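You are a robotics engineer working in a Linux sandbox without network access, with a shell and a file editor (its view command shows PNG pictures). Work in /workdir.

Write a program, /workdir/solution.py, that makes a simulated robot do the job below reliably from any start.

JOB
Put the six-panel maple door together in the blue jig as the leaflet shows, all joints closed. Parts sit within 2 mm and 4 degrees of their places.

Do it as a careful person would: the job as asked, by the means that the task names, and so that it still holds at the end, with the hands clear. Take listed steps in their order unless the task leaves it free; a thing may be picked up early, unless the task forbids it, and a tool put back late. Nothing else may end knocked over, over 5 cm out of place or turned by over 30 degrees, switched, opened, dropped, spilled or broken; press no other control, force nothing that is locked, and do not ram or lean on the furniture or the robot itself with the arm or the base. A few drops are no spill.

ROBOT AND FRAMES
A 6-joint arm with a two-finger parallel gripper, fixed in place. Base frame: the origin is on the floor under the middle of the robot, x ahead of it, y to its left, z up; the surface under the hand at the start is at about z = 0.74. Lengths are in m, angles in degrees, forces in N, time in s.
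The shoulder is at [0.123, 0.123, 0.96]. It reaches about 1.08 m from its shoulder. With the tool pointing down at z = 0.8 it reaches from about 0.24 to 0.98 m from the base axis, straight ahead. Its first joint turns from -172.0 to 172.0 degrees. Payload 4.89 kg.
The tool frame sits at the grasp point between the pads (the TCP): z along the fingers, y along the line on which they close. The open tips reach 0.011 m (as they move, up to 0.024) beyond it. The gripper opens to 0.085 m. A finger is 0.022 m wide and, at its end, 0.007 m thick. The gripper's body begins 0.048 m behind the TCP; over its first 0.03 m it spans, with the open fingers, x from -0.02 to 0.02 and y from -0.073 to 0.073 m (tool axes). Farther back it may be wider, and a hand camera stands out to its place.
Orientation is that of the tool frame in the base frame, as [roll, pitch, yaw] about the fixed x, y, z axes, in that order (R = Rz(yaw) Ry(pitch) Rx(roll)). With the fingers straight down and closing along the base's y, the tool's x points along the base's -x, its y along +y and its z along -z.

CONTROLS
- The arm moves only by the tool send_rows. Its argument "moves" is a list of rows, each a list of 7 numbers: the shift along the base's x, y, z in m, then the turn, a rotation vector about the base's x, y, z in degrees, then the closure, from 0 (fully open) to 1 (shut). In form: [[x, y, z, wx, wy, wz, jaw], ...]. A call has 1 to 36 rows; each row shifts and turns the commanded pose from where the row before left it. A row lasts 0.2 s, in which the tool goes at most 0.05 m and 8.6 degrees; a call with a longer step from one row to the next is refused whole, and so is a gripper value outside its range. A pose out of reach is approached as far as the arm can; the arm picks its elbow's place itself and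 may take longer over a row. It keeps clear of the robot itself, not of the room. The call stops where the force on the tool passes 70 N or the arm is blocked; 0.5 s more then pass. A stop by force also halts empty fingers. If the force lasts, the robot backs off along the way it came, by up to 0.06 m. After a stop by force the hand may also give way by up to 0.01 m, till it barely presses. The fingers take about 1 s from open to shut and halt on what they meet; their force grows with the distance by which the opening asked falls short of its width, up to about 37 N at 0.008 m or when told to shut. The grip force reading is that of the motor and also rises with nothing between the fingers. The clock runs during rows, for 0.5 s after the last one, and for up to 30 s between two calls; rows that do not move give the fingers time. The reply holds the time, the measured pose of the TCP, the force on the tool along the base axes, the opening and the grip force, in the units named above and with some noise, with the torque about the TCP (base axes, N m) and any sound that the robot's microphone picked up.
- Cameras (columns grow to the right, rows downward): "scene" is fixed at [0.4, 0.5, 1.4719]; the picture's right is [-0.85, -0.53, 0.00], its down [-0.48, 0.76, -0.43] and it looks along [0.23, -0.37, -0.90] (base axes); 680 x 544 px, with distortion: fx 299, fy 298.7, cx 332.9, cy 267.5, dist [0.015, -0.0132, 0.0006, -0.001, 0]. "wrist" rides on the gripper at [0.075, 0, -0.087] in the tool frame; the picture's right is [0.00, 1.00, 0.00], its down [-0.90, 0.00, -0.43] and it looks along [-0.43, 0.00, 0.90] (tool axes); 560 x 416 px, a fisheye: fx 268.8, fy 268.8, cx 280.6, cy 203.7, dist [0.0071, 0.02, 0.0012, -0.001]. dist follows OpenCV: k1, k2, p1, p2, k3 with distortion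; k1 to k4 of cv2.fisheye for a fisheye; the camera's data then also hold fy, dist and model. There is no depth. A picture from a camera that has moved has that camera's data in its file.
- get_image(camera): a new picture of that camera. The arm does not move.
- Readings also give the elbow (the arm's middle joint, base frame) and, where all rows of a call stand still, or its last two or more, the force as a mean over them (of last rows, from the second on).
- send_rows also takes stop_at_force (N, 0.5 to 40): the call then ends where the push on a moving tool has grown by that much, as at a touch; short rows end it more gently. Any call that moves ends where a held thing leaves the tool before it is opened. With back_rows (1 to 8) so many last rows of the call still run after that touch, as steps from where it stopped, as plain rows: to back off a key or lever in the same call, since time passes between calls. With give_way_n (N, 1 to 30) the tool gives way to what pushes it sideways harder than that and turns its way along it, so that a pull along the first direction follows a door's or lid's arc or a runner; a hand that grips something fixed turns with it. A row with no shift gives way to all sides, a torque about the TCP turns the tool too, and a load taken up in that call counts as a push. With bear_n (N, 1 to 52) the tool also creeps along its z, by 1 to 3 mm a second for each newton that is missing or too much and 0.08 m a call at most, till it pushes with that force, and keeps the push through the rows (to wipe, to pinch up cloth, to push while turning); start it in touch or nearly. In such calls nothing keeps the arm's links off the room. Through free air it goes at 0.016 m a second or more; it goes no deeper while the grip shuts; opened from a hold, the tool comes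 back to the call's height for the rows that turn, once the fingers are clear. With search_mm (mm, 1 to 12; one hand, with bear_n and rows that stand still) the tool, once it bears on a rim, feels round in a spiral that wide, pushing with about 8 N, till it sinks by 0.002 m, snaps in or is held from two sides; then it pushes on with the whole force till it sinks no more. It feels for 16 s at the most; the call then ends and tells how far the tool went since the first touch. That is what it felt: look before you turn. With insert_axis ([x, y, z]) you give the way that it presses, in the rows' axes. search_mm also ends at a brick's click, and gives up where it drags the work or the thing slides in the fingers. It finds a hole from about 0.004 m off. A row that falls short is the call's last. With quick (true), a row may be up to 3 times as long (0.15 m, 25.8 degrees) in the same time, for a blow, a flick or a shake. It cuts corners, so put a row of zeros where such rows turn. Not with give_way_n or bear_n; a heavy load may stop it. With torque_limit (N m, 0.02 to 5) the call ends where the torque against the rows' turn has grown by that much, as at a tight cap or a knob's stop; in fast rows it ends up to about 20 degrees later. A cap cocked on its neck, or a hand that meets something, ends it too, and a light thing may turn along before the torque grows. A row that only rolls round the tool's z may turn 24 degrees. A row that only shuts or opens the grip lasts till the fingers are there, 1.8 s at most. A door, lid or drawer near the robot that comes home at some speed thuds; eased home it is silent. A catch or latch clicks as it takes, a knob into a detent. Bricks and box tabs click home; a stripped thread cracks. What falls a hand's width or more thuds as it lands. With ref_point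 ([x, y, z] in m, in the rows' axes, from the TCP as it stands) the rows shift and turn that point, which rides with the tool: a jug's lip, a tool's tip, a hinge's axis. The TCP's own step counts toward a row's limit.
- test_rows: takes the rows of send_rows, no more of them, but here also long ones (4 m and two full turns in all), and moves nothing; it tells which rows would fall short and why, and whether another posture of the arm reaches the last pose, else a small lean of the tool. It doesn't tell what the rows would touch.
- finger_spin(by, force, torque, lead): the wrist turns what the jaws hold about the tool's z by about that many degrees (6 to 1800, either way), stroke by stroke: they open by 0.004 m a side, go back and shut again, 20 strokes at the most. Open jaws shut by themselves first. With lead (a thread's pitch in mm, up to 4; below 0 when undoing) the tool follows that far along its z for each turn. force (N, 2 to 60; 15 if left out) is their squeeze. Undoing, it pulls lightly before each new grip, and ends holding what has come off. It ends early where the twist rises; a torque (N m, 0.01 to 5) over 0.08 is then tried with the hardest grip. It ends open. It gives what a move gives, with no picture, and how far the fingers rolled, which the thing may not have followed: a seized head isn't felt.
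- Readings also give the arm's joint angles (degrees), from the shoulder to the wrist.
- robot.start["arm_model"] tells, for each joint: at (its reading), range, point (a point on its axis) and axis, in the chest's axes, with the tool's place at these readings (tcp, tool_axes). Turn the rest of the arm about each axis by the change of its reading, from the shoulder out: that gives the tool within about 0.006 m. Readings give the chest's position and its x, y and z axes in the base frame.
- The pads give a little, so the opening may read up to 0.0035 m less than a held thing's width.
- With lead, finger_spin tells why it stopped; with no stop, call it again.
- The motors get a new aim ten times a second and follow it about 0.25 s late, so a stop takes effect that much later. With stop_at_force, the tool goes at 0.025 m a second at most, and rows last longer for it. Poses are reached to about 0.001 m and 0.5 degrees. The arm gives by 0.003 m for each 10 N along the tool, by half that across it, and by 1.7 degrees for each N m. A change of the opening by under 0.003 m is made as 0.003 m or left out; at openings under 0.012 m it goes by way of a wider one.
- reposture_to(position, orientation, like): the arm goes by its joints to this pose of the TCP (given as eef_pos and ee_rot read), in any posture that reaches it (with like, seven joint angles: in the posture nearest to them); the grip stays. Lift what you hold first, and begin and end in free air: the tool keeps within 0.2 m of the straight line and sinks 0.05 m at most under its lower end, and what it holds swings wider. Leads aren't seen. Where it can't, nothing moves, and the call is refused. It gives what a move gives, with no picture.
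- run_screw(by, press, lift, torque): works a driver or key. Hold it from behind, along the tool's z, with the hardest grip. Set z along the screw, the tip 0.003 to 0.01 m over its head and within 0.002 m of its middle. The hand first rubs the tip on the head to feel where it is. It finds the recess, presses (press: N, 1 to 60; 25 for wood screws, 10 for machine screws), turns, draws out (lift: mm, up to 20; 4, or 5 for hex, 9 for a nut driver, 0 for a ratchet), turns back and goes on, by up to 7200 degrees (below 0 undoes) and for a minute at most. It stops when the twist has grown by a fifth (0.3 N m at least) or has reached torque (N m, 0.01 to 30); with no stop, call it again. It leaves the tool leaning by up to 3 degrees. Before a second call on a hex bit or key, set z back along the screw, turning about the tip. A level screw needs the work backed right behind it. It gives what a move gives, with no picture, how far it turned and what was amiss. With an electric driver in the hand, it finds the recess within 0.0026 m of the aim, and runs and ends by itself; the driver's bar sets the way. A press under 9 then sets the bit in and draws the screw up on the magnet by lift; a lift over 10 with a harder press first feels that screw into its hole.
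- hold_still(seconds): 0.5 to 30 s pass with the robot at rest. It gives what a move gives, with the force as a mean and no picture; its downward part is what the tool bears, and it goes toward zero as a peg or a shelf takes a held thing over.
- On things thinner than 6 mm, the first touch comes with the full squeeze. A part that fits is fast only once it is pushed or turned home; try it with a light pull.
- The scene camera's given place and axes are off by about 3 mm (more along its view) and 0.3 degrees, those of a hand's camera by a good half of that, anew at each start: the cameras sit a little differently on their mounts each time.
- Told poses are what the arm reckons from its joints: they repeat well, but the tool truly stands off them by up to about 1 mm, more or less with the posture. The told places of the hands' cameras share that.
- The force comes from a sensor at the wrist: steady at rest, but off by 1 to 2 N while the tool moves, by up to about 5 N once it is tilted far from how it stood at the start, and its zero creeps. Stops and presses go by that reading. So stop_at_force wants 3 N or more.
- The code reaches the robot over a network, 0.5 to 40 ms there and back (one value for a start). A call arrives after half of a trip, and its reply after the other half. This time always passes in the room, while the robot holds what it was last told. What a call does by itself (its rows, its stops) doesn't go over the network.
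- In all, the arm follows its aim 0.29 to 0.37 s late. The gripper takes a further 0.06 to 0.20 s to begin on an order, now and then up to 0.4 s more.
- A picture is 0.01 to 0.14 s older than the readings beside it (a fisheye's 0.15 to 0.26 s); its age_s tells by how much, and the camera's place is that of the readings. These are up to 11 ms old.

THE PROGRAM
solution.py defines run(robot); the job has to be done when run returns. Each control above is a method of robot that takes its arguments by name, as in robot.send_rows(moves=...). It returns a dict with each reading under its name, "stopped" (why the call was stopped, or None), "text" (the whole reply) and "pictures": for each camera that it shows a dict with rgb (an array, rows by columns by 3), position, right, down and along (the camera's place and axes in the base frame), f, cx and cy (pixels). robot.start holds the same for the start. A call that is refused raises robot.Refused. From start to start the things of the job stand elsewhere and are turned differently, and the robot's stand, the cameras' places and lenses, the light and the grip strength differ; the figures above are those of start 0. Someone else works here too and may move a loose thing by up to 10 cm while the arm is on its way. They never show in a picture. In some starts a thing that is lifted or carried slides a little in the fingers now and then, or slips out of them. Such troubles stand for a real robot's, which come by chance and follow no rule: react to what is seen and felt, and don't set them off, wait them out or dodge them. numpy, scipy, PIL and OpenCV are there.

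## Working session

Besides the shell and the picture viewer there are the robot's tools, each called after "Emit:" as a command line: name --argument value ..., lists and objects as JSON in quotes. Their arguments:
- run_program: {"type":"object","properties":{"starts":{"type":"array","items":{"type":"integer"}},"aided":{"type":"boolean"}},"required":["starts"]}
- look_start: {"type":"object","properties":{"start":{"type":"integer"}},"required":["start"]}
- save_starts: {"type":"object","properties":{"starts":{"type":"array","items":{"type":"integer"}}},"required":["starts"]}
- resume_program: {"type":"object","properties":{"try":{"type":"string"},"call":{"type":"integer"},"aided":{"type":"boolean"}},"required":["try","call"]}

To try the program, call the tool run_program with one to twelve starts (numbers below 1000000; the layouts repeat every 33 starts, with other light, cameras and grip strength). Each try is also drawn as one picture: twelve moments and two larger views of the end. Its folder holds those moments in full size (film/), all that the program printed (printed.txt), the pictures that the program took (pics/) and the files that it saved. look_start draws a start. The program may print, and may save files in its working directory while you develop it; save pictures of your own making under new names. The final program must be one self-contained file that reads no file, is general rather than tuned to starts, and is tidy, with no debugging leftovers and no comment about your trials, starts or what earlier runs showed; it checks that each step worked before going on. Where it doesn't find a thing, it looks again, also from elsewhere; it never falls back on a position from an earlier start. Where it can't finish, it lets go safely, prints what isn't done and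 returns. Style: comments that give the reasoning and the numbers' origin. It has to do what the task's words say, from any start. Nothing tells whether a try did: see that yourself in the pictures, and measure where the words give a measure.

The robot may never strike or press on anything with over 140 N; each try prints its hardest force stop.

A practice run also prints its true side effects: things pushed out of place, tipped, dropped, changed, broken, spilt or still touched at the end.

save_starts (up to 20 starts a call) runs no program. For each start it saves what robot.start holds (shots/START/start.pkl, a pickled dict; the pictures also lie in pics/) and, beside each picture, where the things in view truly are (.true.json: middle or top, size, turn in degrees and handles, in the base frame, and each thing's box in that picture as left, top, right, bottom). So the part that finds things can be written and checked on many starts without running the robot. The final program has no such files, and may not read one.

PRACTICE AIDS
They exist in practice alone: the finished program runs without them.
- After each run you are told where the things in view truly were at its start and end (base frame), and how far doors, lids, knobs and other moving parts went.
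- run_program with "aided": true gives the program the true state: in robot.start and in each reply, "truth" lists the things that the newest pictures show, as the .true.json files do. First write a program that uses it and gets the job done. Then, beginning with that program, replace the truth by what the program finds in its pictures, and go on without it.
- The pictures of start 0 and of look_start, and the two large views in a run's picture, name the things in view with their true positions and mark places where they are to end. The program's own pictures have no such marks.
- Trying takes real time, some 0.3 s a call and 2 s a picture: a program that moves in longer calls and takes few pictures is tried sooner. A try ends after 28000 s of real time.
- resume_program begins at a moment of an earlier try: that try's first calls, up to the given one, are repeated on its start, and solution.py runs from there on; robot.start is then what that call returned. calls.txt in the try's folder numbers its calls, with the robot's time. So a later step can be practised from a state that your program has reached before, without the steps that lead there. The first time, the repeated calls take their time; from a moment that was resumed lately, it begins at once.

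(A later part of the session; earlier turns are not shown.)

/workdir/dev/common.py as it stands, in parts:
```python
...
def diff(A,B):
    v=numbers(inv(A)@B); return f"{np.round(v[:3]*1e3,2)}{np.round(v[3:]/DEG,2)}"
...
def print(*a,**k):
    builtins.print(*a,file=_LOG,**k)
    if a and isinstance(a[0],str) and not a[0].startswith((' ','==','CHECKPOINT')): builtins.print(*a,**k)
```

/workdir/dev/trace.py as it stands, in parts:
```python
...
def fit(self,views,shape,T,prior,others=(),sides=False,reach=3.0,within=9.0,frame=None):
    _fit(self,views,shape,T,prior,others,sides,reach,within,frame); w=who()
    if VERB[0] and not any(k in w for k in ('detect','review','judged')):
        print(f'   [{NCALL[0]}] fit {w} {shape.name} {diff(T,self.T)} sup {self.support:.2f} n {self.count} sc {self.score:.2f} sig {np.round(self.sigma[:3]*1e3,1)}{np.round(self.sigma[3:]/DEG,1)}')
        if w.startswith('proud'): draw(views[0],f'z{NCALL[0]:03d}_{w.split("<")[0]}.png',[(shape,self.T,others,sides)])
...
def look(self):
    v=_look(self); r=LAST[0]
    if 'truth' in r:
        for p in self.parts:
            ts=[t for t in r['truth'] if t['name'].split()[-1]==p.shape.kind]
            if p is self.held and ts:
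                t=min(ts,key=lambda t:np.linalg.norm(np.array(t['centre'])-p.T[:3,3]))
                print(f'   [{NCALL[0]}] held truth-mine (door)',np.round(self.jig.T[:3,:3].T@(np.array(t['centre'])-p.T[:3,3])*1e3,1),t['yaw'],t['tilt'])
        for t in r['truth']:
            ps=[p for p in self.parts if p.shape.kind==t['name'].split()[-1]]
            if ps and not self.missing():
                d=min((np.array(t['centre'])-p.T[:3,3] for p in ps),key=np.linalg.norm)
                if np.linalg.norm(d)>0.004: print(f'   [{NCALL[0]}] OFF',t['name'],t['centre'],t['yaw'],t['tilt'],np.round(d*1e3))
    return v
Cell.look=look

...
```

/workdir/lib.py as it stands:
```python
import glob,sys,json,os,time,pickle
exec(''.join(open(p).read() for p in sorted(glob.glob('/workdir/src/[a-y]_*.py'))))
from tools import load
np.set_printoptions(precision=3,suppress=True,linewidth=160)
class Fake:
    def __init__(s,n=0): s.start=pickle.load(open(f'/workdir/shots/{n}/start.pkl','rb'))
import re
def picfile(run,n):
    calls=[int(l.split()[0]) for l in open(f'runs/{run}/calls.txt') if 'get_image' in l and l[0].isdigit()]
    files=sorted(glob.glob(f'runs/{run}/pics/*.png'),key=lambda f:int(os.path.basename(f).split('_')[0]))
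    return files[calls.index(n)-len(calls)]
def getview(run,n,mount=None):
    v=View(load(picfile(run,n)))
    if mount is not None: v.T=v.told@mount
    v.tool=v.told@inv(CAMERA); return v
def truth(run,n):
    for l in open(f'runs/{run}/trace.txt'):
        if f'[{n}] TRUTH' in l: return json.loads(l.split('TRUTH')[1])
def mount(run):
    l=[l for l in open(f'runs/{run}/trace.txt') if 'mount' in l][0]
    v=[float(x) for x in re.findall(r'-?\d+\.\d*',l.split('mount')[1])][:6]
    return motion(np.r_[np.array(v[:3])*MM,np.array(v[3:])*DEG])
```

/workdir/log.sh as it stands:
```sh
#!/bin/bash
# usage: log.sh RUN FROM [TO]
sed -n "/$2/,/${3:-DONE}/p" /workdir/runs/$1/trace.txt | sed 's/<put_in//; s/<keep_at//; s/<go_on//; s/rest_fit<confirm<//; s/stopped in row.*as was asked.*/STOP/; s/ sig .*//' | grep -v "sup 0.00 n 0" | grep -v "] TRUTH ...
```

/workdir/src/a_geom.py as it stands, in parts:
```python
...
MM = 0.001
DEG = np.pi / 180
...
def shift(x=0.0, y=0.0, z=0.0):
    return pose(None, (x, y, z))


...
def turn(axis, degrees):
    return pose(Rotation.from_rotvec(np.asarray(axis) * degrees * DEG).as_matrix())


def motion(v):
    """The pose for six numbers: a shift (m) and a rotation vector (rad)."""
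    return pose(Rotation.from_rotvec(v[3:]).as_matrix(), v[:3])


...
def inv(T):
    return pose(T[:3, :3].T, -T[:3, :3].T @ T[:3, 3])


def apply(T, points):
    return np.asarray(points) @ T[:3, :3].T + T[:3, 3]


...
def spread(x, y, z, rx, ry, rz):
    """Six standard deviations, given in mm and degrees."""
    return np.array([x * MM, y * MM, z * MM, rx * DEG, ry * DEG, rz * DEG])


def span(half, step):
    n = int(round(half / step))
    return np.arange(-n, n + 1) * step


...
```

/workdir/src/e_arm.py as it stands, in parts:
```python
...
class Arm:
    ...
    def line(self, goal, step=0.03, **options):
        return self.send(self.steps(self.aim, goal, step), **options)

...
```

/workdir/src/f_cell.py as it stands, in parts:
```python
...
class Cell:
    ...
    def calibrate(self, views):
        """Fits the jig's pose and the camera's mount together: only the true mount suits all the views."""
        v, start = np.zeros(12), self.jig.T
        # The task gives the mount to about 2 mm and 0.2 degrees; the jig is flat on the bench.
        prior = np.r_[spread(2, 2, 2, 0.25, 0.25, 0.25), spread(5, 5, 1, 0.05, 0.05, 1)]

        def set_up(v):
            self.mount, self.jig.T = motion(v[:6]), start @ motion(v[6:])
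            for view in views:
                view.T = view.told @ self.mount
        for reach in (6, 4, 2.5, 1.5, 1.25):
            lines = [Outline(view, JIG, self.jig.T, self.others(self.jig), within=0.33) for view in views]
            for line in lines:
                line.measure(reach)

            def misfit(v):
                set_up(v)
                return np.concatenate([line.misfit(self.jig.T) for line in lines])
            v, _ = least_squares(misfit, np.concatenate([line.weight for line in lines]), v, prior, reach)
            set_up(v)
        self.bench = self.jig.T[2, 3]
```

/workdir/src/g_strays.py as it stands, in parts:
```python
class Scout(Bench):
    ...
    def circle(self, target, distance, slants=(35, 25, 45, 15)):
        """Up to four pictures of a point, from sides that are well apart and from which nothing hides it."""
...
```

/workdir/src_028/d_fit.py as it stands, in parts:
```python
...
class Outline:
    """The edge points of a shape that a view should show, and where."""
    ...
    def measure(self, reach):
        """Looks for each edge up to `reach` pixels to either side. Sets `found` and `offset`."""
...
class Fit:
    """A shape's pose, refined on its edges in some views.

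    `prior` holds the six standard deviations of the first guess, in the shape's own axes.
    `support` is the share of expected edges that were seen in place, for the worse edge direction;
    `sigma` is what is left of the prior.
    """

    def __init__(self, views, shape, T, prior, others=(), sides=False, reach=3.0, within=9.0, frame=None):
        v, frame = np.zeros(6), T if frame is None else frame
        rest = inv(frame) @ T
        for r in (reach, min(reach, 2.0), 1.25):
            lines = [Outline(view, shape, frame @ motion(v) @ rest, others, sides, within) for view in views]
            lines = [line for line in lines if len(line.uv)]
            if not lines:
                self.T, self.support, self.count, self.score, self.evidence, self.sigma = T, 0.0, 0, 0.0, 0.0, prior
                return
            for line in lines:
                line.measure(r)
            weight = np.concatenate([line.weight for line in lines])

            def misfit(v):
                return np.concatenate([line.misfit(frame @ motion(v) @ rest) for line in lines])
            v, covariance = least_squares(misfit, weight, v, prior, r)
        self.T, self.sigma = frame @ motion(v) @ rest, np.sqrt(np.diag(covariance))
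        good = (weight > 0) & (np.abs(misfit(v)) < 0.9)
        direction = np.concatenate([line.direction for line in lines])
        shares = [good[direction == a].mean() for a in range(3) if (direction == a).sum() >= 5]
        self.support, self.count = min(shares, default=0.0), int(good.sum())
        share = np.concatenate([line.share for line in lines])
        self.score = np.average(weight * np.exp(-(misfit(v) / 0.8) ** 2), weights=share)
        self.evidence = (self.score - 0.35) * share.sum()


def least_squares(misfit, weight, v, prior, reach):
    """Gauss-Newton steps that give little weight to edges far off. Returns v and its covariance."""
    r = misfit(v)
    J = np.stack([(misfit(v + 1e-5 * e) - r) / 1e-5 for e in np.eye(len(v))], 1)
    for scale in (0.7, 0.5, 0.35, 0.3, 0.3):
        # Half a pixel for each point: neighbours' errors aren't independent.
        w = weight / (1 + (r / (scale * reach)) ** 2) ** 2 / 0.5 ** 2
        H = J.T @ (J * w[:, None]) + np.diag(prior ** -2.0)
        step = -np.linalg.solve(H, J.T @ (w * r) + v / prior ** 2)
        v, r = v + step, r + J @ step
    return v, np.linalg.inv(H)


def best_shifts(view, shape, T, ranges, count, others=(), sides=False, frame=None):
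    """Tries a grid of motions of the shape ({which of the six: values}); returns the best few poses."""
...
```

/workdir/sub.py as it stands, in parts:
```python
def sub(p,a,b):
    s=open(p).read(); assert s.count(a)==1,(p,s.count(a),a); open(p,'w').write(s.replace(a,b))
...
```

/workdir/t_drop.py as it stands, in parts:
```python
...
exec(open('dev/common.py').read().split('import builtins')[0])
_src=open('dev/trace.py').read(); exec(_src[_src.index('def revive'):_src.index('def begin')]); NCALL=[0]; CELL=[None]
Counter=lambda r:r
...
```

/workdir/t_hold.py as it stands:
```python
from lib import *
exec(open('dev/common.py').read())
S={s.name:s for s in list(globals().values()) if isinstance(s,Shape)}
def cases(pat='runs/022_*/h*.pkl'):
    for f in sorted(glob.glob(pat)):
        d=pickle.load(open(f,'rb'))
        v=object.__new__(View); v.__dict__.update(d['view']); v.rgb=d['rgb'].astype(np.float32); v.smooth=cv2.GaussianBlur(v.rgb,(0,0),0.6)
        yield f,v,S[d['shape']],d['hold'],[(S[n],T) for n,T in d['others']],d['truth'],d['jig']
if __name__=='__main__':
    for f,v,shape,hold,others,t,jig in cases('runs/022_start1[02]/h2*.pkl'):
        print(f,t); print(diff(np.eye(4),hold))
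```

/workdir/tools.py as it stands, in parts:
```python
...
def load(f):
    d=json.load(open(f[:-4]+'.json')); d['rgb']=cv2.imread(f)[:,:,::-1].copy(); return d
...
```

```bash
cd /workdir && ./log.sh 028_start105 "== 7" "\[333\]" | grep -v "fit check_hold\|fit target\|deepest" | cut -c1-170 | head -60; ./log.sh 028_start105 "== 7" "\[309\]" | grep "fit check_hold" | cut -c30-170
```

```text
== 7 lower panel
  [296] >pick panel [-366.   68.   50.] up [0. 0. 1.] cost 1.8 open 24 tool z [ 0.  0. -1.] y [-0.47 -0.88 -0.  ]
   [297] pick<pick8 err [-0.1 -0.2 -0.1] F [ 0.4 -1.4  0.8] Tq [ 0.24  0.05 -0.02] w 24.0  
   [299] fit verify<pick panel [-1.22 -0.33 -0.19][ 0.   -0.   -0.06] sup 0.98 n 59 sc 0.80
   [300] pick<pick8 err [-0.7 -0.5  0.1] F [-0.5 -0.6  0.5] Tq [ 0.14 -0.04  0.01] w 24.0  
   [301] fit verify<pick panel [ 0.2   0.34 -0.32][-0.   -0.    0.01] sup 0.95 n 58 sc 0.70
   [302] pick<pick8 err [-1.  -0.6  0. ] F [-0.8 -0.8  1.1] Tq [ 0.14 -0.11 -0.01] w 24.0  
   [303] pick<pick8 err [-1.  -0.6  0. ] F [-0.6 -0.7  1. ] Tq [ 0.22 -0.07 -0.02] w 5.6  
   [304] carry<carry<pick<pick8 err [-0.6 -0.3  0.5] part [-366.9   68.   110.2] F [-0.4 -0.3 -0.1] Tq [ 0.09 -0.04 -0.03] w 5.6  
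   [307] carry<carry<insert<keep err [-0.3  0.2 -0.3] part [144.6  24.3 300.5] F [-0.3 -0.5  0. ] Tq [ 0.14 -0.08 -0.02] w 5.6  
   [308] held truth-mine (door) [-0.   0.4  0.5] -90.0 0
   [308] HOLD panel change [-1.89 -0.24 -2.91][-0.15  1.52  0.13] after [1.9 0.6 3.5]
   [309] carry<carry<insert<keep err [ 0.2  0.2 -0.5] part [145.2  -0.9 296.3] F [-0.6 -0.4  0.1] Tq [ 0.12 -0.06 -0.02] w 5.6  
   [310] aim_with<insert err [ 0.2  0.5 -0.7] part [145.2  -0.6 290.8] F [-0.6 -0.2  0.1] Tq [ 0.05 -0.13 -0.02] w 5.6  
   [311] go<lower<lower8<insert err [ 0.1  0.4 -0.3] part [145.1  -0.7 288.8] F [-0.5 -0.3  0.5] Tq [ 0.07 -0.05 -0.02] w 5.6  
   [312] go<lower<lower8<insert err [ 0.2  0.4 -0.3] part [145.2  -0.7 286.8] F [-0.2  0.   0.1] Tq [ 0.01 -0.02 -0.01] w 5.6  
   [313] go<lower<lower8<insert err [ 0.   0.4 -0.6] part [145.   -0.7 284.5] F [-0.  -0.1  0.6] Tq [-0.   -0.04 -0.01] w 5.6  
   [314] go<lower<lower8<insert err [ 0.   0.2 -0.6] part [145.   -0.9 282.5] F [-0.1 -0.3 -0. ] Tq [ 0.02 -0.02 -0.02] w 5.6  
   [315] go<lower<lower8<insert err [ 0.   0.4 -0.9] part [145.   -0.7 280.2] F [-0.4 -0.   0.1] Tq [ 0.02 -0.05 -0.02] w 5.6  
   [316] go<lower<lower8<insert err [ 0.1  0.3 -1. ] part [145.1  -0.8 278.1] F [-0.7 -0.1  0.4] Tq [ 0.06 -0.08 -0.02] w 5.6  
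   [317] go<lower<lower8<insert err [-0.1  0.3  0.7] part [145.   -0.8 277.8] F [-1.4 -0.3  3.1] Tq [ 0.06 -0.25 -0.02] w 5.6  
   [318] carry<carry<insert<keep err [-0.1  0.2 -0.6] part [144.9  -0.9 300.2] F [-0.4  0.1 -0.2] Tq [ 0.01 -0.02 -0.03] w 5.6  
   [319] carry<carry<insert<keep err [ 0.9  0.2 -0.5] part [145.8  24.  300.3] F [-0.2 -0.3  0.2] Tq [ 0.05 -0.02 -0.03] w 5.6  
   [320] held truth-mine (door) [1.6 0.4 3. ] -90.0 2
   [320] HOLD panel change [-0.11  0.04 -0.08][-0.01  0.11  0.05] after [1.7 0.4 3.1]
   [321] carry<carry<insert<keep err [ 0.3  0.2 -1.2] part [145.4  -0.8 295.6] F [-0.2  0.  -0.1] Tq [-0.02 -0.03 -0.02] w 5.6  
   [322] aim_with<insert err [ 0.1  0.2 -0.4] part [145.2  -0.8 291.1] F [-0.7 -0.4  0. ] Tq [ 0.09 -0.13 -0.01] w 5.6  
   [323] go<lower<lower8<insert err [ 0.2  0.3 -0.1] part [145.3  -0.7 289. ] F [-0.5 -0.4  0.2] Tq [ 0.08 -0.06 -0.01] w 5.6  
   [324] go<lower<lower8<insert err [ 0.2  0.3 -0.2] part [145.3  -0.7 286.9] F [0.2 0.  0.2] Tq [ 0.03  0.05 -0.01] w 5.6  
   [325] go<lower<lower8<insert err [ 0.1  0.4 -0.4] part [145.2  -0.6 284.7] F [-0.   0.   0.4] Tq [ 0.05 -0.03 -0.02] w 5.6  
   [326] go<lower<lower8<insert err [ 0.1  0.3 -0.4] part [145.2  -0.7 282.7] F [-0.1  0.1  0.5] Tq [-0.02 -0.01 -0.03] w 5.6  
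   [327] go<lower<lower8<insert err [ 0.4  0.3 -0.6] part [145.5  -0.7 280.5] F [ 0.3 -0.3  0.5] Tq [ 0.09  0.04 -0.01] w 5.6  
   [328] go<lower<lower8<insert err [ 0.3  0.4 -0.5] part [145.4  -0.6 278.6] F [-0.1 -0.4  0.2] Tq [ 0.07 -0.02 -0.02] w 5.6  
   [329] go<lower<lower8<insert err [0.2 0.4 0.7] part [145.4  -0.6 277.8] F [-0.9 -0.4  3.1] Tq [ 0.08 -0.16 -0.01] w 5.6  
   [330] carry<carry<insert<keep err [ 0.3  0.3 -0.8] part [145.4  -0.7 300. ] F [-0.2 -0.5  0.5] Tq [ 0.08 -0.04 -0.04] w 5.6  
   [331] carry<carry<insert<keep err [ 0.4 -0.1 -0.6] part [145.5  23.7 300.2] F [-0.8 -0.2  0.1] Tq [ 0.03 -0.11 -0.02] w 5.6  
   [332] held truth-mine (door) [1.9 0.2 3.2] -90.0 2
   [332] HOLD panel change [ 0.04 -0.01 -0.08][-0.    0.04  0.07] after [1.9 0.2 3.3]
   [333] carry<carry<insert<keep err [ 0.2  0.1 -0.3] part [145.2  -1.  296.5] F [ 0.  -0.1 -0.1] Tq [ 0.07  0.02 -0.02] w 5.6  
_hold<insert<p panel [-0.72 -0.2  -0.09][-0.    0.67  0.08] sup 0.33 n 59 sc 0.59
_hold<insert<p panel [-0.4  -0.02 -1.98][-0.08  0.15  0.04] sup 0.83 n 71 sc 0.77
_hold<insert<p panel [1.19 0.13 3.86][-0.02 -2.    0.15] sup 0.90 n 29 sc 0.80
_hold<insert<p panel [0.89 0.1  2.88][-0.02 -1.7   0.14] sup 0.89 n 27 sc 0.84
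_hold<insert<p panel [0.96 0.11 3.76][-0.02 -2.26  0.2 ] sup 0.93 n 30 sc 0.76
_hold<insert<p panel [1.01 0.09 1.85][-0.02 -1.61  0.13] sup 0.93 n 28 sc 0.84
_hold<insert<p panel [1.15 0.1  1.63][-0.02 -1.21  0.13] sup 0.86 n 26 sc 0.83
_hold<insert<p panel [-0.04  0.1   1.15][-0.01 -0.14  0.12] sup 0.90 n 29 sc 0.82
_hold<insert<p panel [1.99 0.16 1.99][-0.02 -2.38  0.06] sup 0.84 n 31 sc 0.83
_hold<insert<p panel [1.8  0.09 0.41][-0.06 -2.02  0.07] sup 0.97 n 47 sc 0.87
_hold<insert<p panel [-1.43 -0.04 -1.33][-0.15  1.35  0.05] sup 0.93 n 56 sc 0.86
_hold<insert<p panel [-0.06  0.06  0.56][-0.08 -0.23  0.07] sup 0.97 n 49 sc 0.87
_hold<insert<p panel [-0.38  0.15 -0.81][-0.02 -0.13  0.07] sup 0.90 n 31 sc 0.79
_hold<insert<p panel [-0.12  0.09 -1.17][-0.2   0.39 -0.06] sup 0.90 n 63 sc 0.79
_hold<insert<p panel [ 0.53  0.03 -0.23][ 0.08  0.81 -0.05] sup 0.67 n 62 sc 0.69
_hold<insert<p panel [-0.64 -0.01 -0.05][ 0.13 -1.   -0.03] sup 0.67 n 65 sc 0.71
_hold<insert<p panel [ 1.18  0.01 -0.23][ 0.09  2.26 -0.05] sup 0.67 n 61 sc 0.69
_hold<insert<p panel [ 0.84  0.02 -0.2 ][ 0.08  1.5  -0.05] sup 0.67 n 62 sc 0.69
_hold<insert<p panel [ 1.46 -0.01  0.49][ 0.11  1.85 -0.14] sup 0.67 n 59 sc 0.65
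_hold<insert<p panel [ 1.04 -0.04 -0.77][ 0.09  2.48 -0.09] sup 0.67 n 58 sc 0.65
_hold<insert<p panel [4.04 0.01 9.74][ 0.09  4.3  -0.08] sup 0.67 n 60 sc 0.68
_hold<insert<p panel [3.58 0.22 3.53][-0.05  4.71 -0.06] sup 0.33 n 58 sc 0.61
```

View /workdir/runs/028_start105/z308_hold.png

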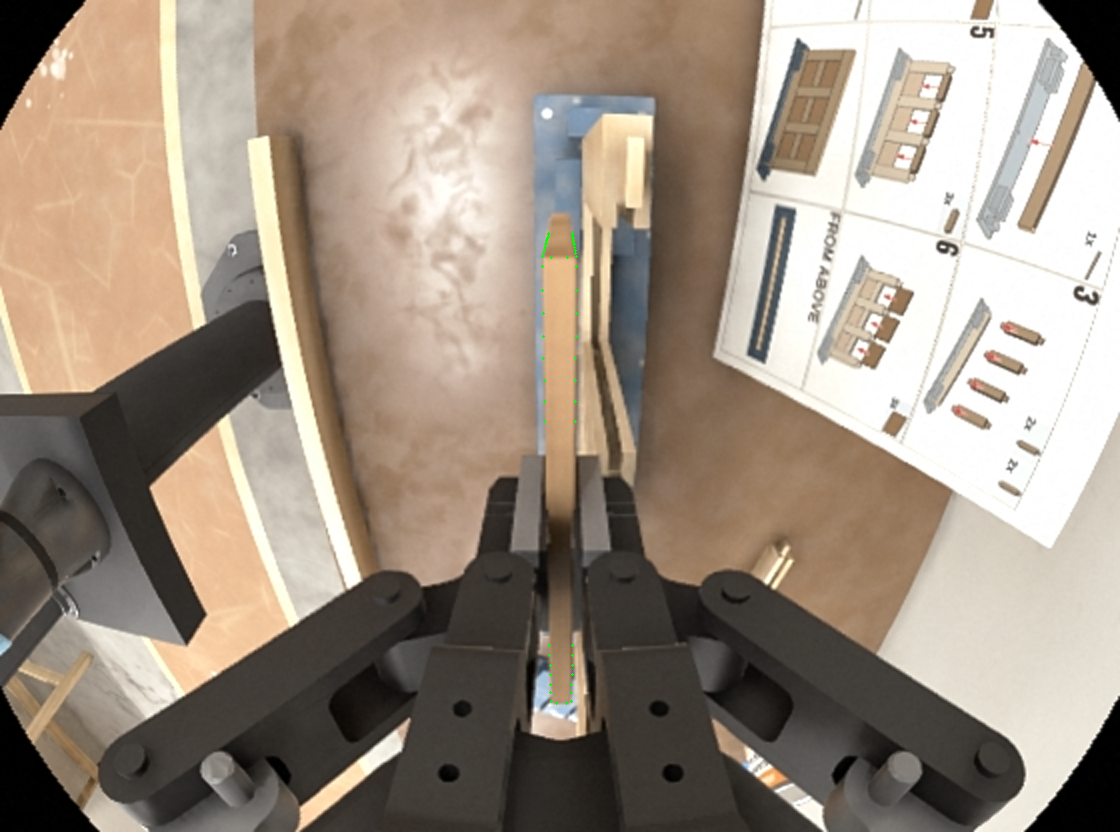

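```bash
cd /workdir && cat > t_hold4.py <<'EOF'
from t_hold import *
def firsts(pat):
    """first check after each pick: (name, view, shape, prior hold, others, true centre, true tilt)"""
    for tr in sorted(glob.glob(pat+'/trace.txt')):
        run=tr.split('/')[1]; first=None; dropped=False
        for l in open(tr):
            if '>pick' in l or (run<'025' and 'pick' in l and 'carry' in l): first=None; dropped=False
            if 'DROP' in l or '>regrip' in l: dropped='DROP' in l
            m=re.match(r' +\[(\d+)\] HOLD',l)
            if m:
                for f,v,shape,hold,others,t,jig in cases(f'runs/{run}/h{int(m[1]):03d}.pkl'):
                    new=first is None
                    if new: first=hold
                    if t and not dropped: yield f'{run}/{m[1]}',v,shape,first,others,t,new
if __name__=='__main__':
    n=0
    for name,v,shape,hold,others,t,new in firsts('runs/02[23458]_*'):
        if not new: continue
        n+=1
        T=v.tool@hold; e=(np.array(t['centre'])-T[:3,3])*1e3
        tilt=np.arccos(np.clip(T[2,2],-1,1))/DEG; dt=abs(min(t['tilt'],180-t['tilt'])-min(tilt,180-tilt))
        if np.abs(e).max()>2.0 or dt>1.6:
            arm=(T[:3,3]-apply(v.tool,(0,0,0.01)))*1e3
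            print(name,shape.kind,'world',np.round(e,1),'tool',np.round(v.tool[:3,:3].T@e,1),'g',np.round(-v.tool[2,:3],2),'tilt %.0f'%dt,'arm',np.round(v.tool[:3,:3].T@arm))
    print(n)
EOF
python3 t_hold4.py
```

```text
022_start1/127 rail world [ 1.9 -0.6 -2.5] tool [ 0.4 -0.6  3.1] g [ 0.71 -0.    0.71] tilt 0 arm [ 3. -0. 15.]
022_start1/257 panel world [ 0.6  0.8 -3.9] tool [0.8 0.6 3.9] g [ 0. -0.  1.] tilt 3 arm [-27.  -0.  42.]
022_start10/291 panel world [-0.4 -0.3 -2.9] tool [0.3 0.4 2.9] g [ 0. -0.  1.] tilt 2 arm [-28.  -0.  41.]
022_start12/64 muntin world [  0.1   0.2 -21.6] tool [11.1  0.1 18.5] g [ 0.51 -0.    0.86] tilt 1 arm [-32.   0.  27.]
022_start12/97 rail world [ 5.6 -0.3  0.5] tool [-4.3 -0.3  3.6] g [0.71 0.   0.71] tilt 3 arm [ 3. -0. 15.]
022_start12/229 panel world [ 0.5  3.  -5.2] tool [2.  0.5 5.6] g [-0.17  0.    0.99] tilt 6 arm [-33.   0.  38.]
022_start12/297 panel world [ 0.1  1.4 -2.8] tool [1.4 0.  2.8] g [ 0. -0.  1.] tilt 4 arm [-28.   0.  41.]
022_start14/173 rail world [6.2 0.6 1. ] tool [-4.   0.6  4.9] g [ 0.86 -0.    0.5 ] tilt 4 arm [-8.  0.  5.]
022_start14/288 panel world [ 0.5 -1.7 -3.1] tool [ 1.7 -0.5  3.1] g [-0. -0.  1.] tilt 5 arm [-29.   0.  42.]
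022_start16/84 rail world [ 1.  -0.4 -2.6] tool [ 1.1 -0.4  2.6] g [ 0.7  -0.    0.71] tilt 0 arm [ 3.  0. 16.]
022_start16/115 rail world [ 4.  -0.9 -1. ] tool [-2.1 -0.9  3.6] g [ 0.71 -0.01  0.71] tilt 1 arm [ 2. -0. 15.]
022_start16/146 rail world [ 1.4 -0.8 -5.7] tool [ 3.1 -0.8  5.1] g [0.71 0.   0.7 ] tilt 0 arm [ 3.  0. 15.]
022_start16/208 panel world [-0.7  0.1 -2.1] tool [ 0.2 -0.7  2.1] g [0. 0. 1.] tilt 3 arm [-28.   0.  42.]
022_start16/486 panel world [ 0.4 -0.5 -3.5] tool [-0.5  0.4  3.5] g [-0.  0.  1.] tilt 0 arm [ 1. -0. 30.]
022_start16/522 panel world [ 0.4 -0.8 -3.1] tool [-0.8  0.4  3.1] g [-0. -0.  1.] tilt 0 arm [ 0. -0. 31.]
022_start5/70 rail world [ 3.2 -0.6  1. ] tool [-2.9 -0.6  1.6] g [0.71 0.   0.71] tilt 4 arm [31.  0. 44.]
022_start5/372 muntin world [ 0.  -0.1 -1.4] tool [-0.2 -0.   1.4] g [-0.18  0.01  0.98] tilt 2 arm [-27.   0.   1.]
022_start5/502 panel world [-0.5 -0.7 -9. ] tool [-0.7 -0.6  9. ] g [-0.01 -0.    1.  ] tilt 0 arm [-1. -0. 31.]
023_start12/38 stile world [ 0.3 -1.  -3. ] tool [-1.   0.3  3. ] g [-0. -0.  1.] tilt 0 arm [ 0.  0. 12.]
023_start12/79 rail world [ 3.  -0.4 -2.9] tool [-0.1 -0.4  4.2] g [ 0.7  -0.    0.71] tilt 2 arm [ 3.  0. 16.]
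023_start12/118 rail world [ 4.6 -0.6 -3.8] tool [-0.6 -0.5  5.9] g [ 0.71 -0.    0.71] tilt 2 arm [ 3. -0. 16.]
023_start2/89 muntin world [ 0.1 -0.2  3.8] tool [-2.6  0.1 -2.8] g [0.64 0.   0.77] tilt 1 arm [-25.  -0.  39.]
024_start45/180 rail world [-0.1  0.3 -2.2] tool [1.9 0.3 1. ] g [0.87 0.   0.5 ] tilt 0 arm [ 9.  0. 15.]
025_start66/381 panel world [ 0.6  0.3 -2.8] tool [0.3 0.6 2.8] g [0.01 0.   1.  ] tilt 0 arm [-0.  0. 30.]
025_start67/467 muntin world [-0.3  0.6 -3.4] tool [ 0.6 -0.3  3.4] g [-0. -0.  1.] tilt 5 arm [-20.  -0.  15.]
025_start70/302 panel world [  0.1  -0.7 -10.8] tool [-0.7  0.1 10.8] g [ 0. -0.  1.] tilt 0 arm [-0.  0. 31.]
025_start70/370 muntin world [ 2.4 -0.3  0. ] tool [0.5 0.  2.4] g [ 0. -1.  0.] tilt 0 arm [-1.  0. 10.]
025_start70/642 panel world [-0.5 -1.  -3.2] tool [-1.  -0.5  3.2] g [ 0. -0.  1.] tilt 0 arm [ 0. -0. 30.]
025_start72/127 rail world [ 0.6  0.1 -5.6] tool [3.5 0.1 4.4] g [ 0.7  -0.    0.71] tilt 0 arm [ 3.  0. 15.]
025_start72/238 panel world [ 0.2 -0.5 -2.4] tool [-0.5  0.2  2.4] g [-0. -0.  1.] tilt 0 arm [ 0. -0. 31.]
025_start78/134 rail world [ 5.   0.1 -4.1] tool [-0.7  0.1  6.4] g [0.71 0.   0.7 ] tilt 2 arm [ 4.  0. 16.]
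028_start100/127 rail world [ 0.4 -0.9 -3.1] tool [ 1.9 -0.9  2.5] g [0.71 0.   0.71] tilt 0 arm [ 3.  0. 15.]
028_start100/319 panel world [-0.3 -1.2 -6.3] tool [-1.1 -0.3  6.3] g [0. 0. 1.] tilt 0 arm [ 1. -0. 31.]
028_start100/486 muntin world [-1.9 -1.5 -2.1] tool [-2.5  0.   2.1] g [ 0. -0.  1.] tilt 0 arm [-0.  0.  7.]
028_start100/503 muntin world [-0.8 -1.5 -4. ] tool [-1.5  0.7  4. ] g [0. 0. 1.] tilt 0 arm [1. 0. 7.]
028_start100/537 muntin world [-0.7 -0.2 -3.7] tool [-0.7 -0.3  3.7] g [-0. -0.  1.] tilt 0 arm [ 0. -0.  7.]
028_start102/91 stile world [11.6 -0.7 -7.1] tool [ 0.7  0.4 13.6] g [-0.    0.87  0.49] tilt 1 arm [-1. -0. 11.]
028_start102/145 stile world [12.   0.8 -7. ] tool [-0.8  0.2 13.9] g [-0.    0.87  0.49] tilt 1 arm [-0. -0. 10.]
028_start102/200 stile world [16.3  0.8 -8.9] tool [-0.8 -0.4 18.5] g [0.   0.87 0.5 ] tilt 4 arm [-0. -0. 11.]
028_start102/255 stile world [10.9  1.1 -6.9] tool [-1.   0.6 12.9] g [0.01 0.87 0.5 ] tilt 1 arm [-1.  0. 11.]
028_start102/307 stile world [10.7  1.2 -6.3] tool [-1.1  0.3 12.4] g [0.01 0.87 0.49] tilt 1 arm [ 0.  0. 11.]
028_start102/361 stile world [10.5  4.  -6.3] tool [-3.8  0.3 12.3] g [0.   0.87 0.49] tilt 1 arm [ 0. -0. 12.]
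028_start109/174 rail world [ 6.5 -0.2 -2.7] tool [-2.7 -0.3  6.5] g [ 0.71 -0.    0.71] tilt 2 arm [ 2.  0. 16.]
028_start109/208 rail world [ 7.9  0.  -1.1] tool [-4.8  0.   6.3] g [0.7  0.   0.71] tilt 4 arm [ 3. -0. 16.]
028_start110/97 stile world [15.3  0.4 -7.1] tool [-0.2 -1.4 16.9] g [0.   0.87 0.5 ] tilt 2 arm [ 0.  0. 11.]
028_start110/128 stile world [-0.1  1.1 -0.6] tool [-1.1  0.1  0.6] g [-0. -0.  1.] tilt 2 arm [ 0.  0. 17.]
028_start110/149 stile world [12.4  2.4 -6.2] tool [-2.4 -0.7 13.8] g [0.   0.87 0.49] tilt 1 arm [-0.  0. 11.]
028_start110/180 stile world [-0.3  1.  -0.2] tool [-1.   0.3  0.2] g [-0.01 -0.    1.  ] tilt 2 arm [ 0.  0. 16.]
028_start110/202 stile world [11.1  2.8 -5.2] tool [-2.8 -0.9 12.2] g [-0.    0.87  0.49] tilt 1 arm [-0. -0. 11.]
028_start110/254 stile world [12.1  2.4 -5.5] tool [-2.3 -1.1 13.3] g [0.   0.87 0.49] tilt 1 arm [ 0. -0. 11.]
028_start110/311 stile world [13.7  2.6 -6.7] tool [-2.5 -0.9 15.3] g [-0.    0.87  0.49] tilt 1 arm [-0. -0. 11.]
028_start110/363 stile world [11.8  2.4 -5.7] tool [-2.4 -0.8 13.1] g [-0.    0.87  0.49] tilt 1 arm [ 0. -0. 11.]
028_start111/133 rail world [ 1.2  0.3 -4.8] tool [2.5 0.3 4.2] g [ 0.71 -0.    0.71] tilt 1 arm [ 2.  0. 16.]
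028_start111/626 panel world [ 0.8  0.2 -5.2] tool [0.2 0.8 5.2] g [0. 0. 1.] tilt 1 arm [ 1.  0. 31.]
028_start113/269 panel world [ -0.6  -0.7 -11.2] tool [-0.7 -0.6 11.2] g [-0. -0.  1.] tilt 0 arm [-1. -0. 31.]
028_start113/542 panel world [ 0.   0.5 -4.8] tool [0.5 0.  4.8] g [ 0. -0.  1.] tilt 0 arm [-1. -0. 30.]
028_start113/596 panel world [-0.1  0.2 -5.4] tool [ 0.2 -0.1  5.4] g [-0.  0.  1.] tilt 0 arm [-0.  0. 31.]
028_start113/712 stile world [ 0.5 -0.9 -4.1] tool [-0.8  0.5  4.1] g [ 0.01 -0.01  1.  ] tilt 1 arm [-0.  0. 11.]
```

```bash
cd /workdir && cat > t_hold5.py <<'EOF'
from t_hold4 import *
def zoom(name,v,shape,T,others,box,k=5):
    o=Outline(v,shape,T,others,True); o.measure(2.0)
    x0,y0,x1,y1=box; im=cv2.resize(v.rgb[y0:y1,x0:x1,::-1].astype(np.uint8),None,fx=k,fy=k,interpolation=cv2.INTER_CUBIC)
    for p,n,off,f in zip(o.uv,o.normal,o.offset,o.found):
        cv2.circle(im,tuple(int(round(x)) for x in (p-[x0,y0]+0.5)*k-0.5),1,(0,255,0),-1)
        if f: cv2.circle(im,tuple(int(round(x)) for x in (p+n*off-[x0,y0]+0.5)*k-0.5),1,(0,0,255),-1)
    return im
if __name__=='__main__':
    ims=[]
    for run,n in (('028_start105',308),('024_start36',321),('028_start113',542),('028_start100',319)):
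        for f,v,shape,hold,others,t,jig in cases(f'runs/{run}/h{n}.pkl'):
            T=v.tool@hold; T[:3,3]=t['centre']
            ims.append(zoom(f,v,shape,T,others,(245,60,315,380),3))
            ims.append(zoom(f,v,shape,T,others,(262,85,298,165),12))
    cv2.imwrite('view/a.png',np.hstack(ims[:6]))
EOF
python3 t_hold5.py
```

```text
(no output)
```

View /workdir/view/a.png

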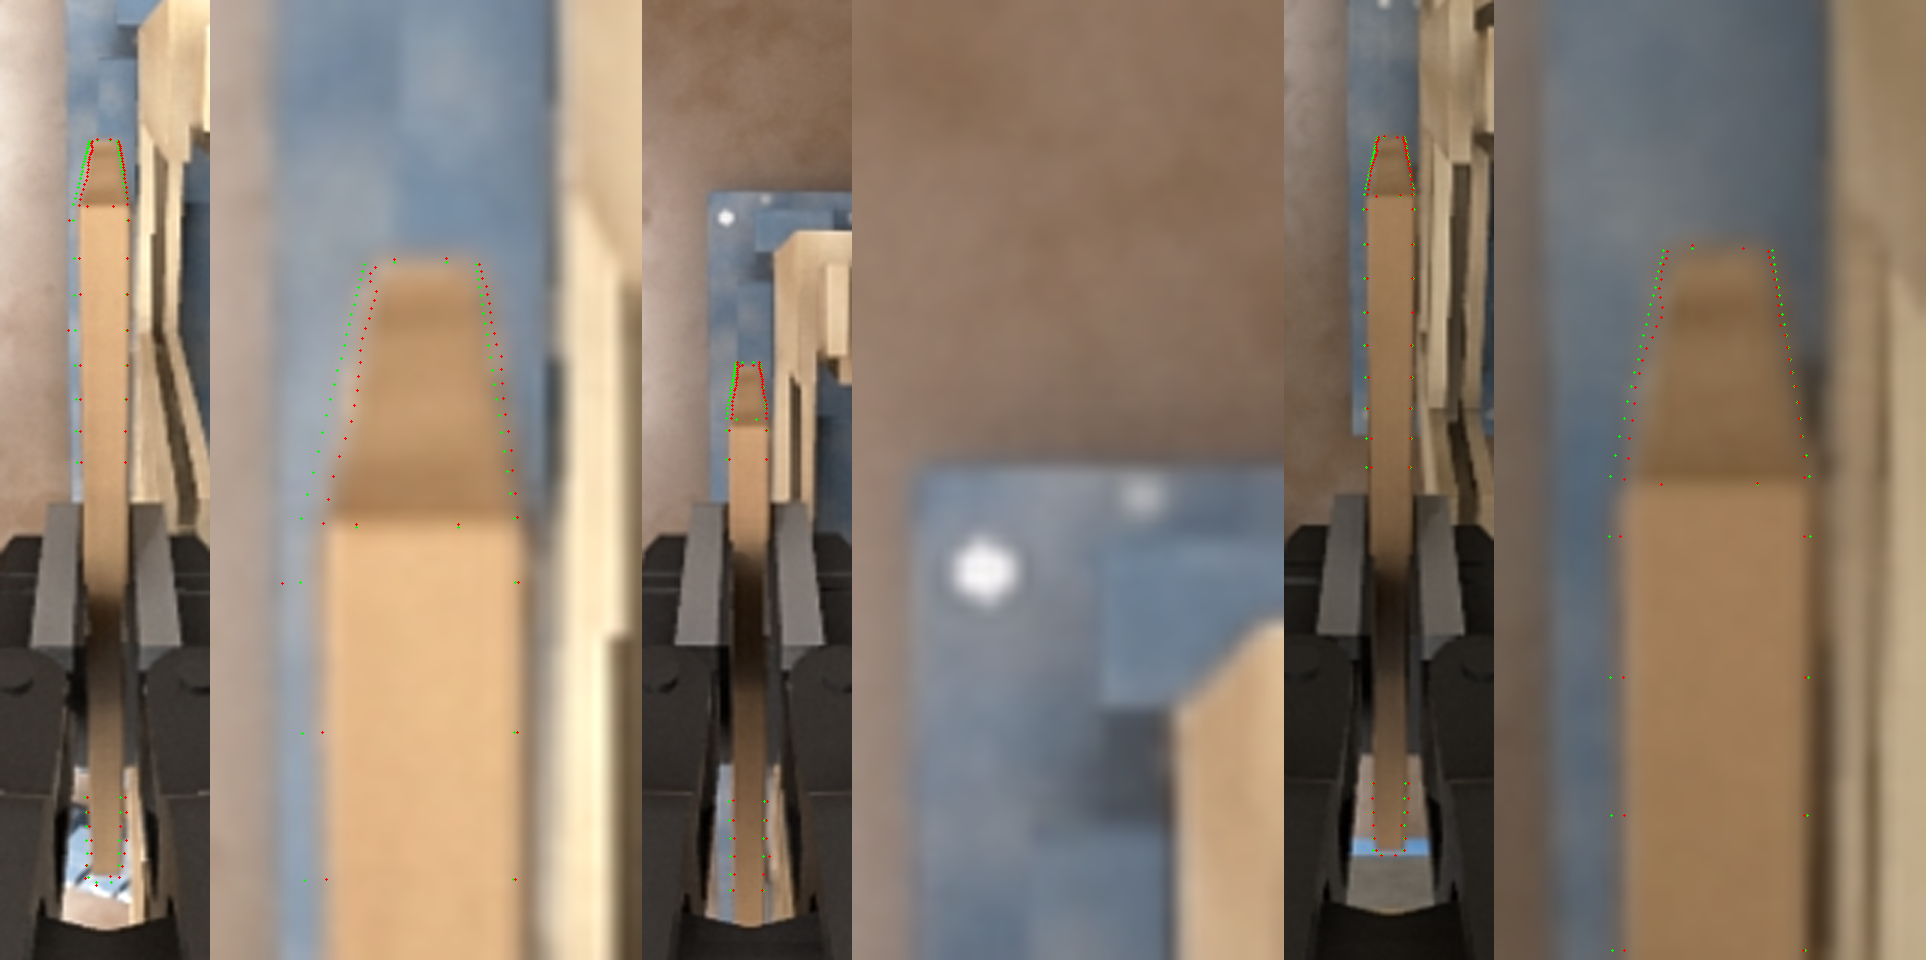

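```bash
cd /workdir && cat > /tmp/e.py <<'EOF'
from sub import *
sub('src/d_fit.py','''    `prior` holds the six standard deviations of the first guess, in the shape's own axes.
    `support` is the share of expected edges that were seen in place, for the worse edge direction;
    `sigma` is what is left of the prior.
''','''    `prior` holds the six standard deviations of the first guess, in the axes of `frame` or the shape's
    own; a seventh lets all edges lie in or out by some pixels, as blur and bevels make them.
    `support` is the share of expected edges that were seen in place, for the worse edge direction.
''')
sub('src/d_fit.py','v, frame = np.zeros(6), T if frame is None else frame','v, frame = np.zeros(len(prior)), T if frame is None else frame')
sub('src/d_fit.py','''self.T, self.support, self.count, self.score, self.evidence, self.sigma = T, 0.0, 0, 0.0, 0.0, prior''','''self.T, self.support, self.count, self.score, self.evidence = T, 0.0, 0, 0.0, 0.0''')
sub('src/d_fit.py','''                return np.concatenate([line.misfit(frame @ motion(v) @ rest) for line in lines])
            v, covariance = least_squares(misfit, weight, v, prior, r)
        self.T, self.sigma = frame @ motion(v) @ rest, np.sqrt(np.diag(covariance))
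''','''                return np.concatenate([line.misfit(frame @ motion(v) @ rest) for line in lines]) + v[6:].sum()
            v = least_squares(misfit, weight, v, prior, r)
        self.T = frame @ motion(v) @ rest
''')
sub('src/d_fit.py','''edges far off. Returns v and its covariance."""''','''edges far off."""''')
sub('src/d_fit.py','    return v, np.linalg.inv(H)\n','    return v\n')
sub('src/f_cell.py','v, _ = least_squares(','v = least_squares(')
sub('src/a_geom.py','Rotation.from_rotvec(v[3:]).as_matrix(), v[:3])','Rotation.from_rotvec(v[3:6]).as_matrix(), v[:3])')
sub('dev/trace.py'," sig {np.round(self.sigma[:3]*1e3,1)}{np.round(self.sigma[3:]/DEG,1)}","")
EOF
PYTHONPATH=. python3 /tmp/e.py; grep -n "sigma" src/*.py dev/*.py
cat > t_hold6.py <<'EOF'
from t_hold4 import *
def old(view,shape,hold,others,g0):
    T=view.tool@hold; pads = view.tool @ shift(0, 0, 0.01)
    fit = Fit([view], shape, T, spread(0.5, 0.3, 0.5, 0.4, 0.5, 0.4), others, sides=True, frame=pads)
    ranges = {0: span(10 * MM, MM), 2: span(12 * MM, 1.5 * MM) + 9 * MM, 4: span(3 * DEG, 0.5 * DEG)}
    starts = [start for angle in (-12, -6, 0, 6, 12) for start in best_shifts(view, shape, pads @ turn(Y, angle) @ inv(pads) @ fit.T, ranges, 4, others, sides=True, frame=pads)]
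    slid = max((Fit([view], shape, start, spread(3, 0.2, 3, 0.2, 3, 0.2), others, sides=True, frame=pads) for start in [fit.T, *starts]), key=lambda f: f.evidence)
    return (slid if slid.evidence > fit.evidence + 2 else fit)
def data():
    if os.path.exists('/tmp/holds.pkl'): return pickle.load(open('/tmp/holds.pkl','rb'))
    out=[]
    for name,v,shape,hold,others,t,new in firsts('runs/02[23458]_*'):
        g1=-v.tool[2,:3]; g0=g1
        if shape.kind=='rail' or abs(g1[1])>0.95: g0=hold[:3,1]*np.sign(hold[2,1])
        T=v.tool@hold; e=(np.array(t['centre'])-T[:3,3])*1e3
        tilt=np.arccos(np.clip(T[2,2],-1,1))/DEG; dt=abs(min(t['tilt'],180-t['tilt'])-min(tilt,180-tilt))
        if np.abs(e).max()<30: out.append((name,hold,g0,bool(np.abs(e).max()>2.0 or dt>1.6),new))
    pickle.dump(out,open('/tmp/holds.pkl','wb')); return out
def evaluate(fn,every=3,kinds=None,quiet=False):
    res=[]
    for i,(name,hold,g0,slid,new) in enumerate(data()):
        if not new or (not slid and i%every and name not in ('028_start105/308','024_start36/321','022_start10/197','022_start10/546','022_start11/419','025_start80/289')): continue
        run,n=name.split('/')
        for f,v,shape,_,others,t,jig in cases(f'runs/{run}/h{int(n):03d}.pkl'):
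            if kinds and shape.kind not in kinds: continue
            t0=time.process_time(); r=fn(v,shape,hold,others,g0); T=r.T
            e=jig[:3,:3].T@(np.array(t['centre'])-T[:3,3])*1e3
            tilt=np.arccos(np.clip(T[2,2],-1,1))/DEG; dt=min(tilt,180-tilt)-min(t['tilt'],180-t['tilt'])
            bad=abs(e[0])>1.7 or abs(e[1])>1.7 or abs(e[2])>2.5 or abs(dt)>1.2
            res.append((shape.kind,slid,bad,*np.abs(e),abs(dt),time.process_time()-t0))
            if bad and not quiet: print(name,shape.kind,'slid' if slid else '    ',np.round(e,1),'%.1f'%dt,'sc %.2f'%r.score,diff(v.tool@hold,T))
    for k in ('stile','rail','panel','muntin'):
        for s in (False,True):
            a=np.array([r[2:] for r in res if r[0]==k and r[1]==s],float)
            if len(a): print(k,'slid' if s else '    ',len(a),'bad',int(a[:,0].sum()),'rms',np.round(np.sqrt((a[:,1:5]**2).mean(0)),2),'%.1fs'%a[:,5].mean())
if __name__=='__main__': evaluate(old)
EOF
time python3 t_hold6.py
```

```text
dev/e1.py:13:    f=Fit([v],STILE,p.T,spread(3,3,.5,.05,.05,1),c.others(p),reach=5); print('stile',diff(p.T,f.T),f.support,f.count,f.sigma*1e3); p.T=f.T
dev/e2.py:11:    f=Fit([v],p.shape,p.T,spread(3,.5,3,.05,1,.05),c.others(p),reach=5); print('rail',diff(p.T,f.T),f.support,f.count,f.sigma*1e3); p.T=f.T
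022_start1/127 rail slid [-0.2 -1.  -2.7] 0.9 sc 0.77 [ 0.37 -0.9  -0.24][0.57 0.17 0.02]
022_start10/197 panel      [0.9 0.1 3.5] 1.3 sc 0.87 [-0.04 -0.13 -4.03][-0.12 -0.09  0.26]
022_start10/291 panel slid [-0.7  0.5  3.7] 1.3 sc 0.97 [ 0.38 -0.05 -6.6 ][0.01 3.16 0.04]
022_start11/419 panel      [0.7 0.1 6.8] 1.3 sc 0.85 [-0.17 -0.21 -6.85][ 0.11 -0.22  0.17]
022_start12/97 rail slid [-0.4  0.2  1.3] 1.3 sc 0.52 [0.13 5.75 0.83][-4.17 -0.36 -0.04]
022_start12/229 panel slid [ 2.3 -0.4 -2.8] -3.4 sc 0.84 [ 0.62 -0.04 -2.4 ][-0.09 -2.46  0.31]
022_start16/146 rail slid [-1.   0.9 -0. ] 1.3 sc 0.75 [-0.17 -2.27  5.71][-0.45  0.1   0.02]
022_start16/486 panel slid [ 0.6 -0.2  1.9] 1.4 sc 0.86 [-1.13 -0.22 -5.41][-0.03  0.79  0.06]
022_start16/522 panel slid [ 0.4 -0.1  1.8] 1.4 sc 0.90 [-1.14 -0.28 -4.89][-0.15  0.53  0.11]
022_start5/372 muntin slid [ 0.1 -0.3 -1.4] -2.1 sc 0.65 [-0.16  0.22 -0.07][-0.11  0.07  0.16]
023_start12/38 stile slid [-0.6 -0.4 -0.6] 1.3 sc 0.90 [-0.32  0.1  -2.42][ 0.01 -0.25 -0.02]
023_start2/89 muntin slid [2.3 0.2 1.2] 0.7 sc 0.87 [-2.49  0.08  2.56][-0.08  1.21 -0.19]
024_start36/321 panel      [ 2.6  0.4 13. ] 1.4 sc 0.90 [ -1.79  -0.19 -13.67][ 0.02 -0.72  0.1 ]
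025_start66/381 panel slid [ 2.1 -0.6  2.5] 1.9 sc 0.85 [-1.75 -0.07 -5.27][-0.19  1.17  0.07]
025_start67/402 muntin      [0.1 0.2 1. ] 1.3 sc 0.79 [-0.28  0.08 -2.47][-0.01  0.24  0.04]
025_start70/302 panel slid [1.2 0.1 2.3] 1.7 sc 0.89 [ -1.9   -0.14 -13.07][-0.19  1.04 -0.02]
025_start72/127 rail slid [-0.3  0.4 -0.3] 1.3 sc 0.74 [ 0.37 -1.06 -5.3 ][0.38 0.15 0.  ]
025_start72/238 panel slid [ 0.5 -0.1  5.6] 1.3 sc 0.80 [-1.   -0.02 -8.05][ 0.26 -0.37 -0.15]
025_start80/259 panel      [1.8 0.1 0.9] 0.9 sc 0.76 [-0.23 -0.21 -0.18][-0.25  0.7   0.11]
025_start80/289 panel      [2.4 0.5 2.6] 0.4 sc 0.80 [-0.82 -0.23 -1.92][-0.19  1.   -0.04]
028_start100/319 panel slid [1.4 0.6 3.4] 2.0 sc 0.91 [-2.58 -0.27 -9.75][-0.26  1.63 -0.11]
028_start102/91 stile slid [-5.8  0.3  0.1] -1.7 sc 0.92 [ -5.07  -0.4  -13.91][-0.23 -0.44 -0.01]
028_start102/145 stile slid [-6.2 -0.   0.1] -0.7 sc 0.94 [ -7.02  -0.32 -13.86][-0.09  0.46 -0.01]
028_start102/200 stile slid [0.1 0.  0.9] -4.0 sc 0.82 [  0.72   0.4  -19.03][ 0.16  2.17 -0.08]
028_start102/255 stile slid [-2.6 -0.7 -0.8] -0.7 sc 0.90 [  3.64   0.29 -11.85][ 0.   -0.43 -0.03]
028_start102/307 stile slid [-5.2  0.5  0.4] -1.5 sc 0.92 [  6.41   0.37 -13.05][ 0.18  0.39 -0.02]
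028_start102/361 stile slid [-4.1  0.6  0.4] -1.6 sc 0.84 [  7.94   0.35 -13.05][ 0.16  1.82 -0.05]
028_start105/308 panel      [1.9 0.6 3.5] 1.9 sc 0.86 [-1.89 -0.24 -2.91][-0.15  1.52  0.13]
028_start109/208 rail slid [ 1.1 -6.8 12.3] 2.9 sc 0.37 [ 1.06 -1.12 13.35][-6.51  0.61  0.1 ]
028_start109/380 panel      [ 1.5 -0.   2.2] 1.3 sc 0.85 [-1.21 -0.29 -2.49][-0.17  1.03  0.13]
028_start109/479 muntin      [-0.3 -0.9  0.5] 1.4 sc 0.68 [ 0.9   0.22 -0.19][-0.04  0.44 -0.11]
028_start110/97 stile slid [ 0.7 -5.3 -1.7] -1.8 sc 0.67 [ -0.36  -0.24 -11.43][0.2  6.58 0.32]
028_start110/128 stile slid [ 1.1 -0.2 -0.5] 1.9 sc 0.80 [-0.    0.06  0.27][ 0.09 -0.    0.01]
028_start110/149 stile slid [ 1.6 -3.4 -1.1] -1.4 sc 0.75 [  0.75   0.06 -10.35][0.11 2.8  0.12]
028_start110/180 stile slid [1. 0. 0.] 1.8 sc 0.83 [-0.01  0.18  0.26][0.08 0.03 0.03]
028_start110/202 stile slid [ 0.7 -0.8  0.9] -1.3 sc 0.89 [  2.08   0.27 -11.9 ][ 0.08  1.22 -0.09]
028_start110/254 stile slid [-4.5 -1.2  0.9] -1.2 sc 0.84 [  6.88   0.25 -12.69][ 0.11 -1.01 -0.09]
028_start110/311 stile slid [ 0.2 -2.1  0. ] -1.6 sc 0.74 [ -2.36  -0.13 -13.4 ][-0.15 -2.81  0.1 ]
028_start110/363 stile slid [-4.9 -1.2  0.5] -1.4 sc 0.86 [  7.28   0.23 -12.35][ 0.09 -0.73 -0.1 ]
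028_start111/133 rail slid [-0.2 -0.2 -1.1] 2.1 sc 0.62 [0.49 0.97 3.62][ 1.59 -0.04 -0.1 ]
028_start113/269 panel slid [ 0.1  0.9 -1.6] 1.7 sc 0.78 [-0.82 -0.29 -9.63][-0.18  1.26  0.14]
028_start113/542 panel slid [ 0.9 -0.   8.2] 1.3 sc 0.80 [ -0.34   0.07 -12.95][ 0.13 -0.43 -0.13]
028_start113/596 panel slid [0.5 0.2 1.6] 1.2 sc 0.84 [-0.32 -0.15 -6.99][0.04 0.19 0.05]
028_start113/712 stile slid [-0.6 -0.5 -3.1] 1.7 sc 0.67 [-0.26  0.03  1.02][ 0.01 -1.22  0.2 ]
stile      25 bad 0 rms [0.7  0.41 0.51 0.73] 0.7s
stile slid 16 bad 16 rms [3.3  1.75 1.06 1.73] 0.6s
rail      63 bad 0 rms [0.51 0.6  0.62 0.75] 0.5s
rail slid 16 bad 6 rms [0.67 1.78 3.28 1.16] 0.5s
panel      50 bad 7 rms [0.89 0.54 2.3  0.89] 0.4s
panel slid 18 bad 11 rms [1.03 0.52 3.03 1.45] 0.4s
muntin      32 bad 2 rms [0.54 0.49 0.71 0.73] 0.7s
muntin slid 8 bad 2 rms [0.84 0.35 0.83 0.82] 0.6s
real	1m54.444s
user	1m48.924s
sys	0m8.104s
```

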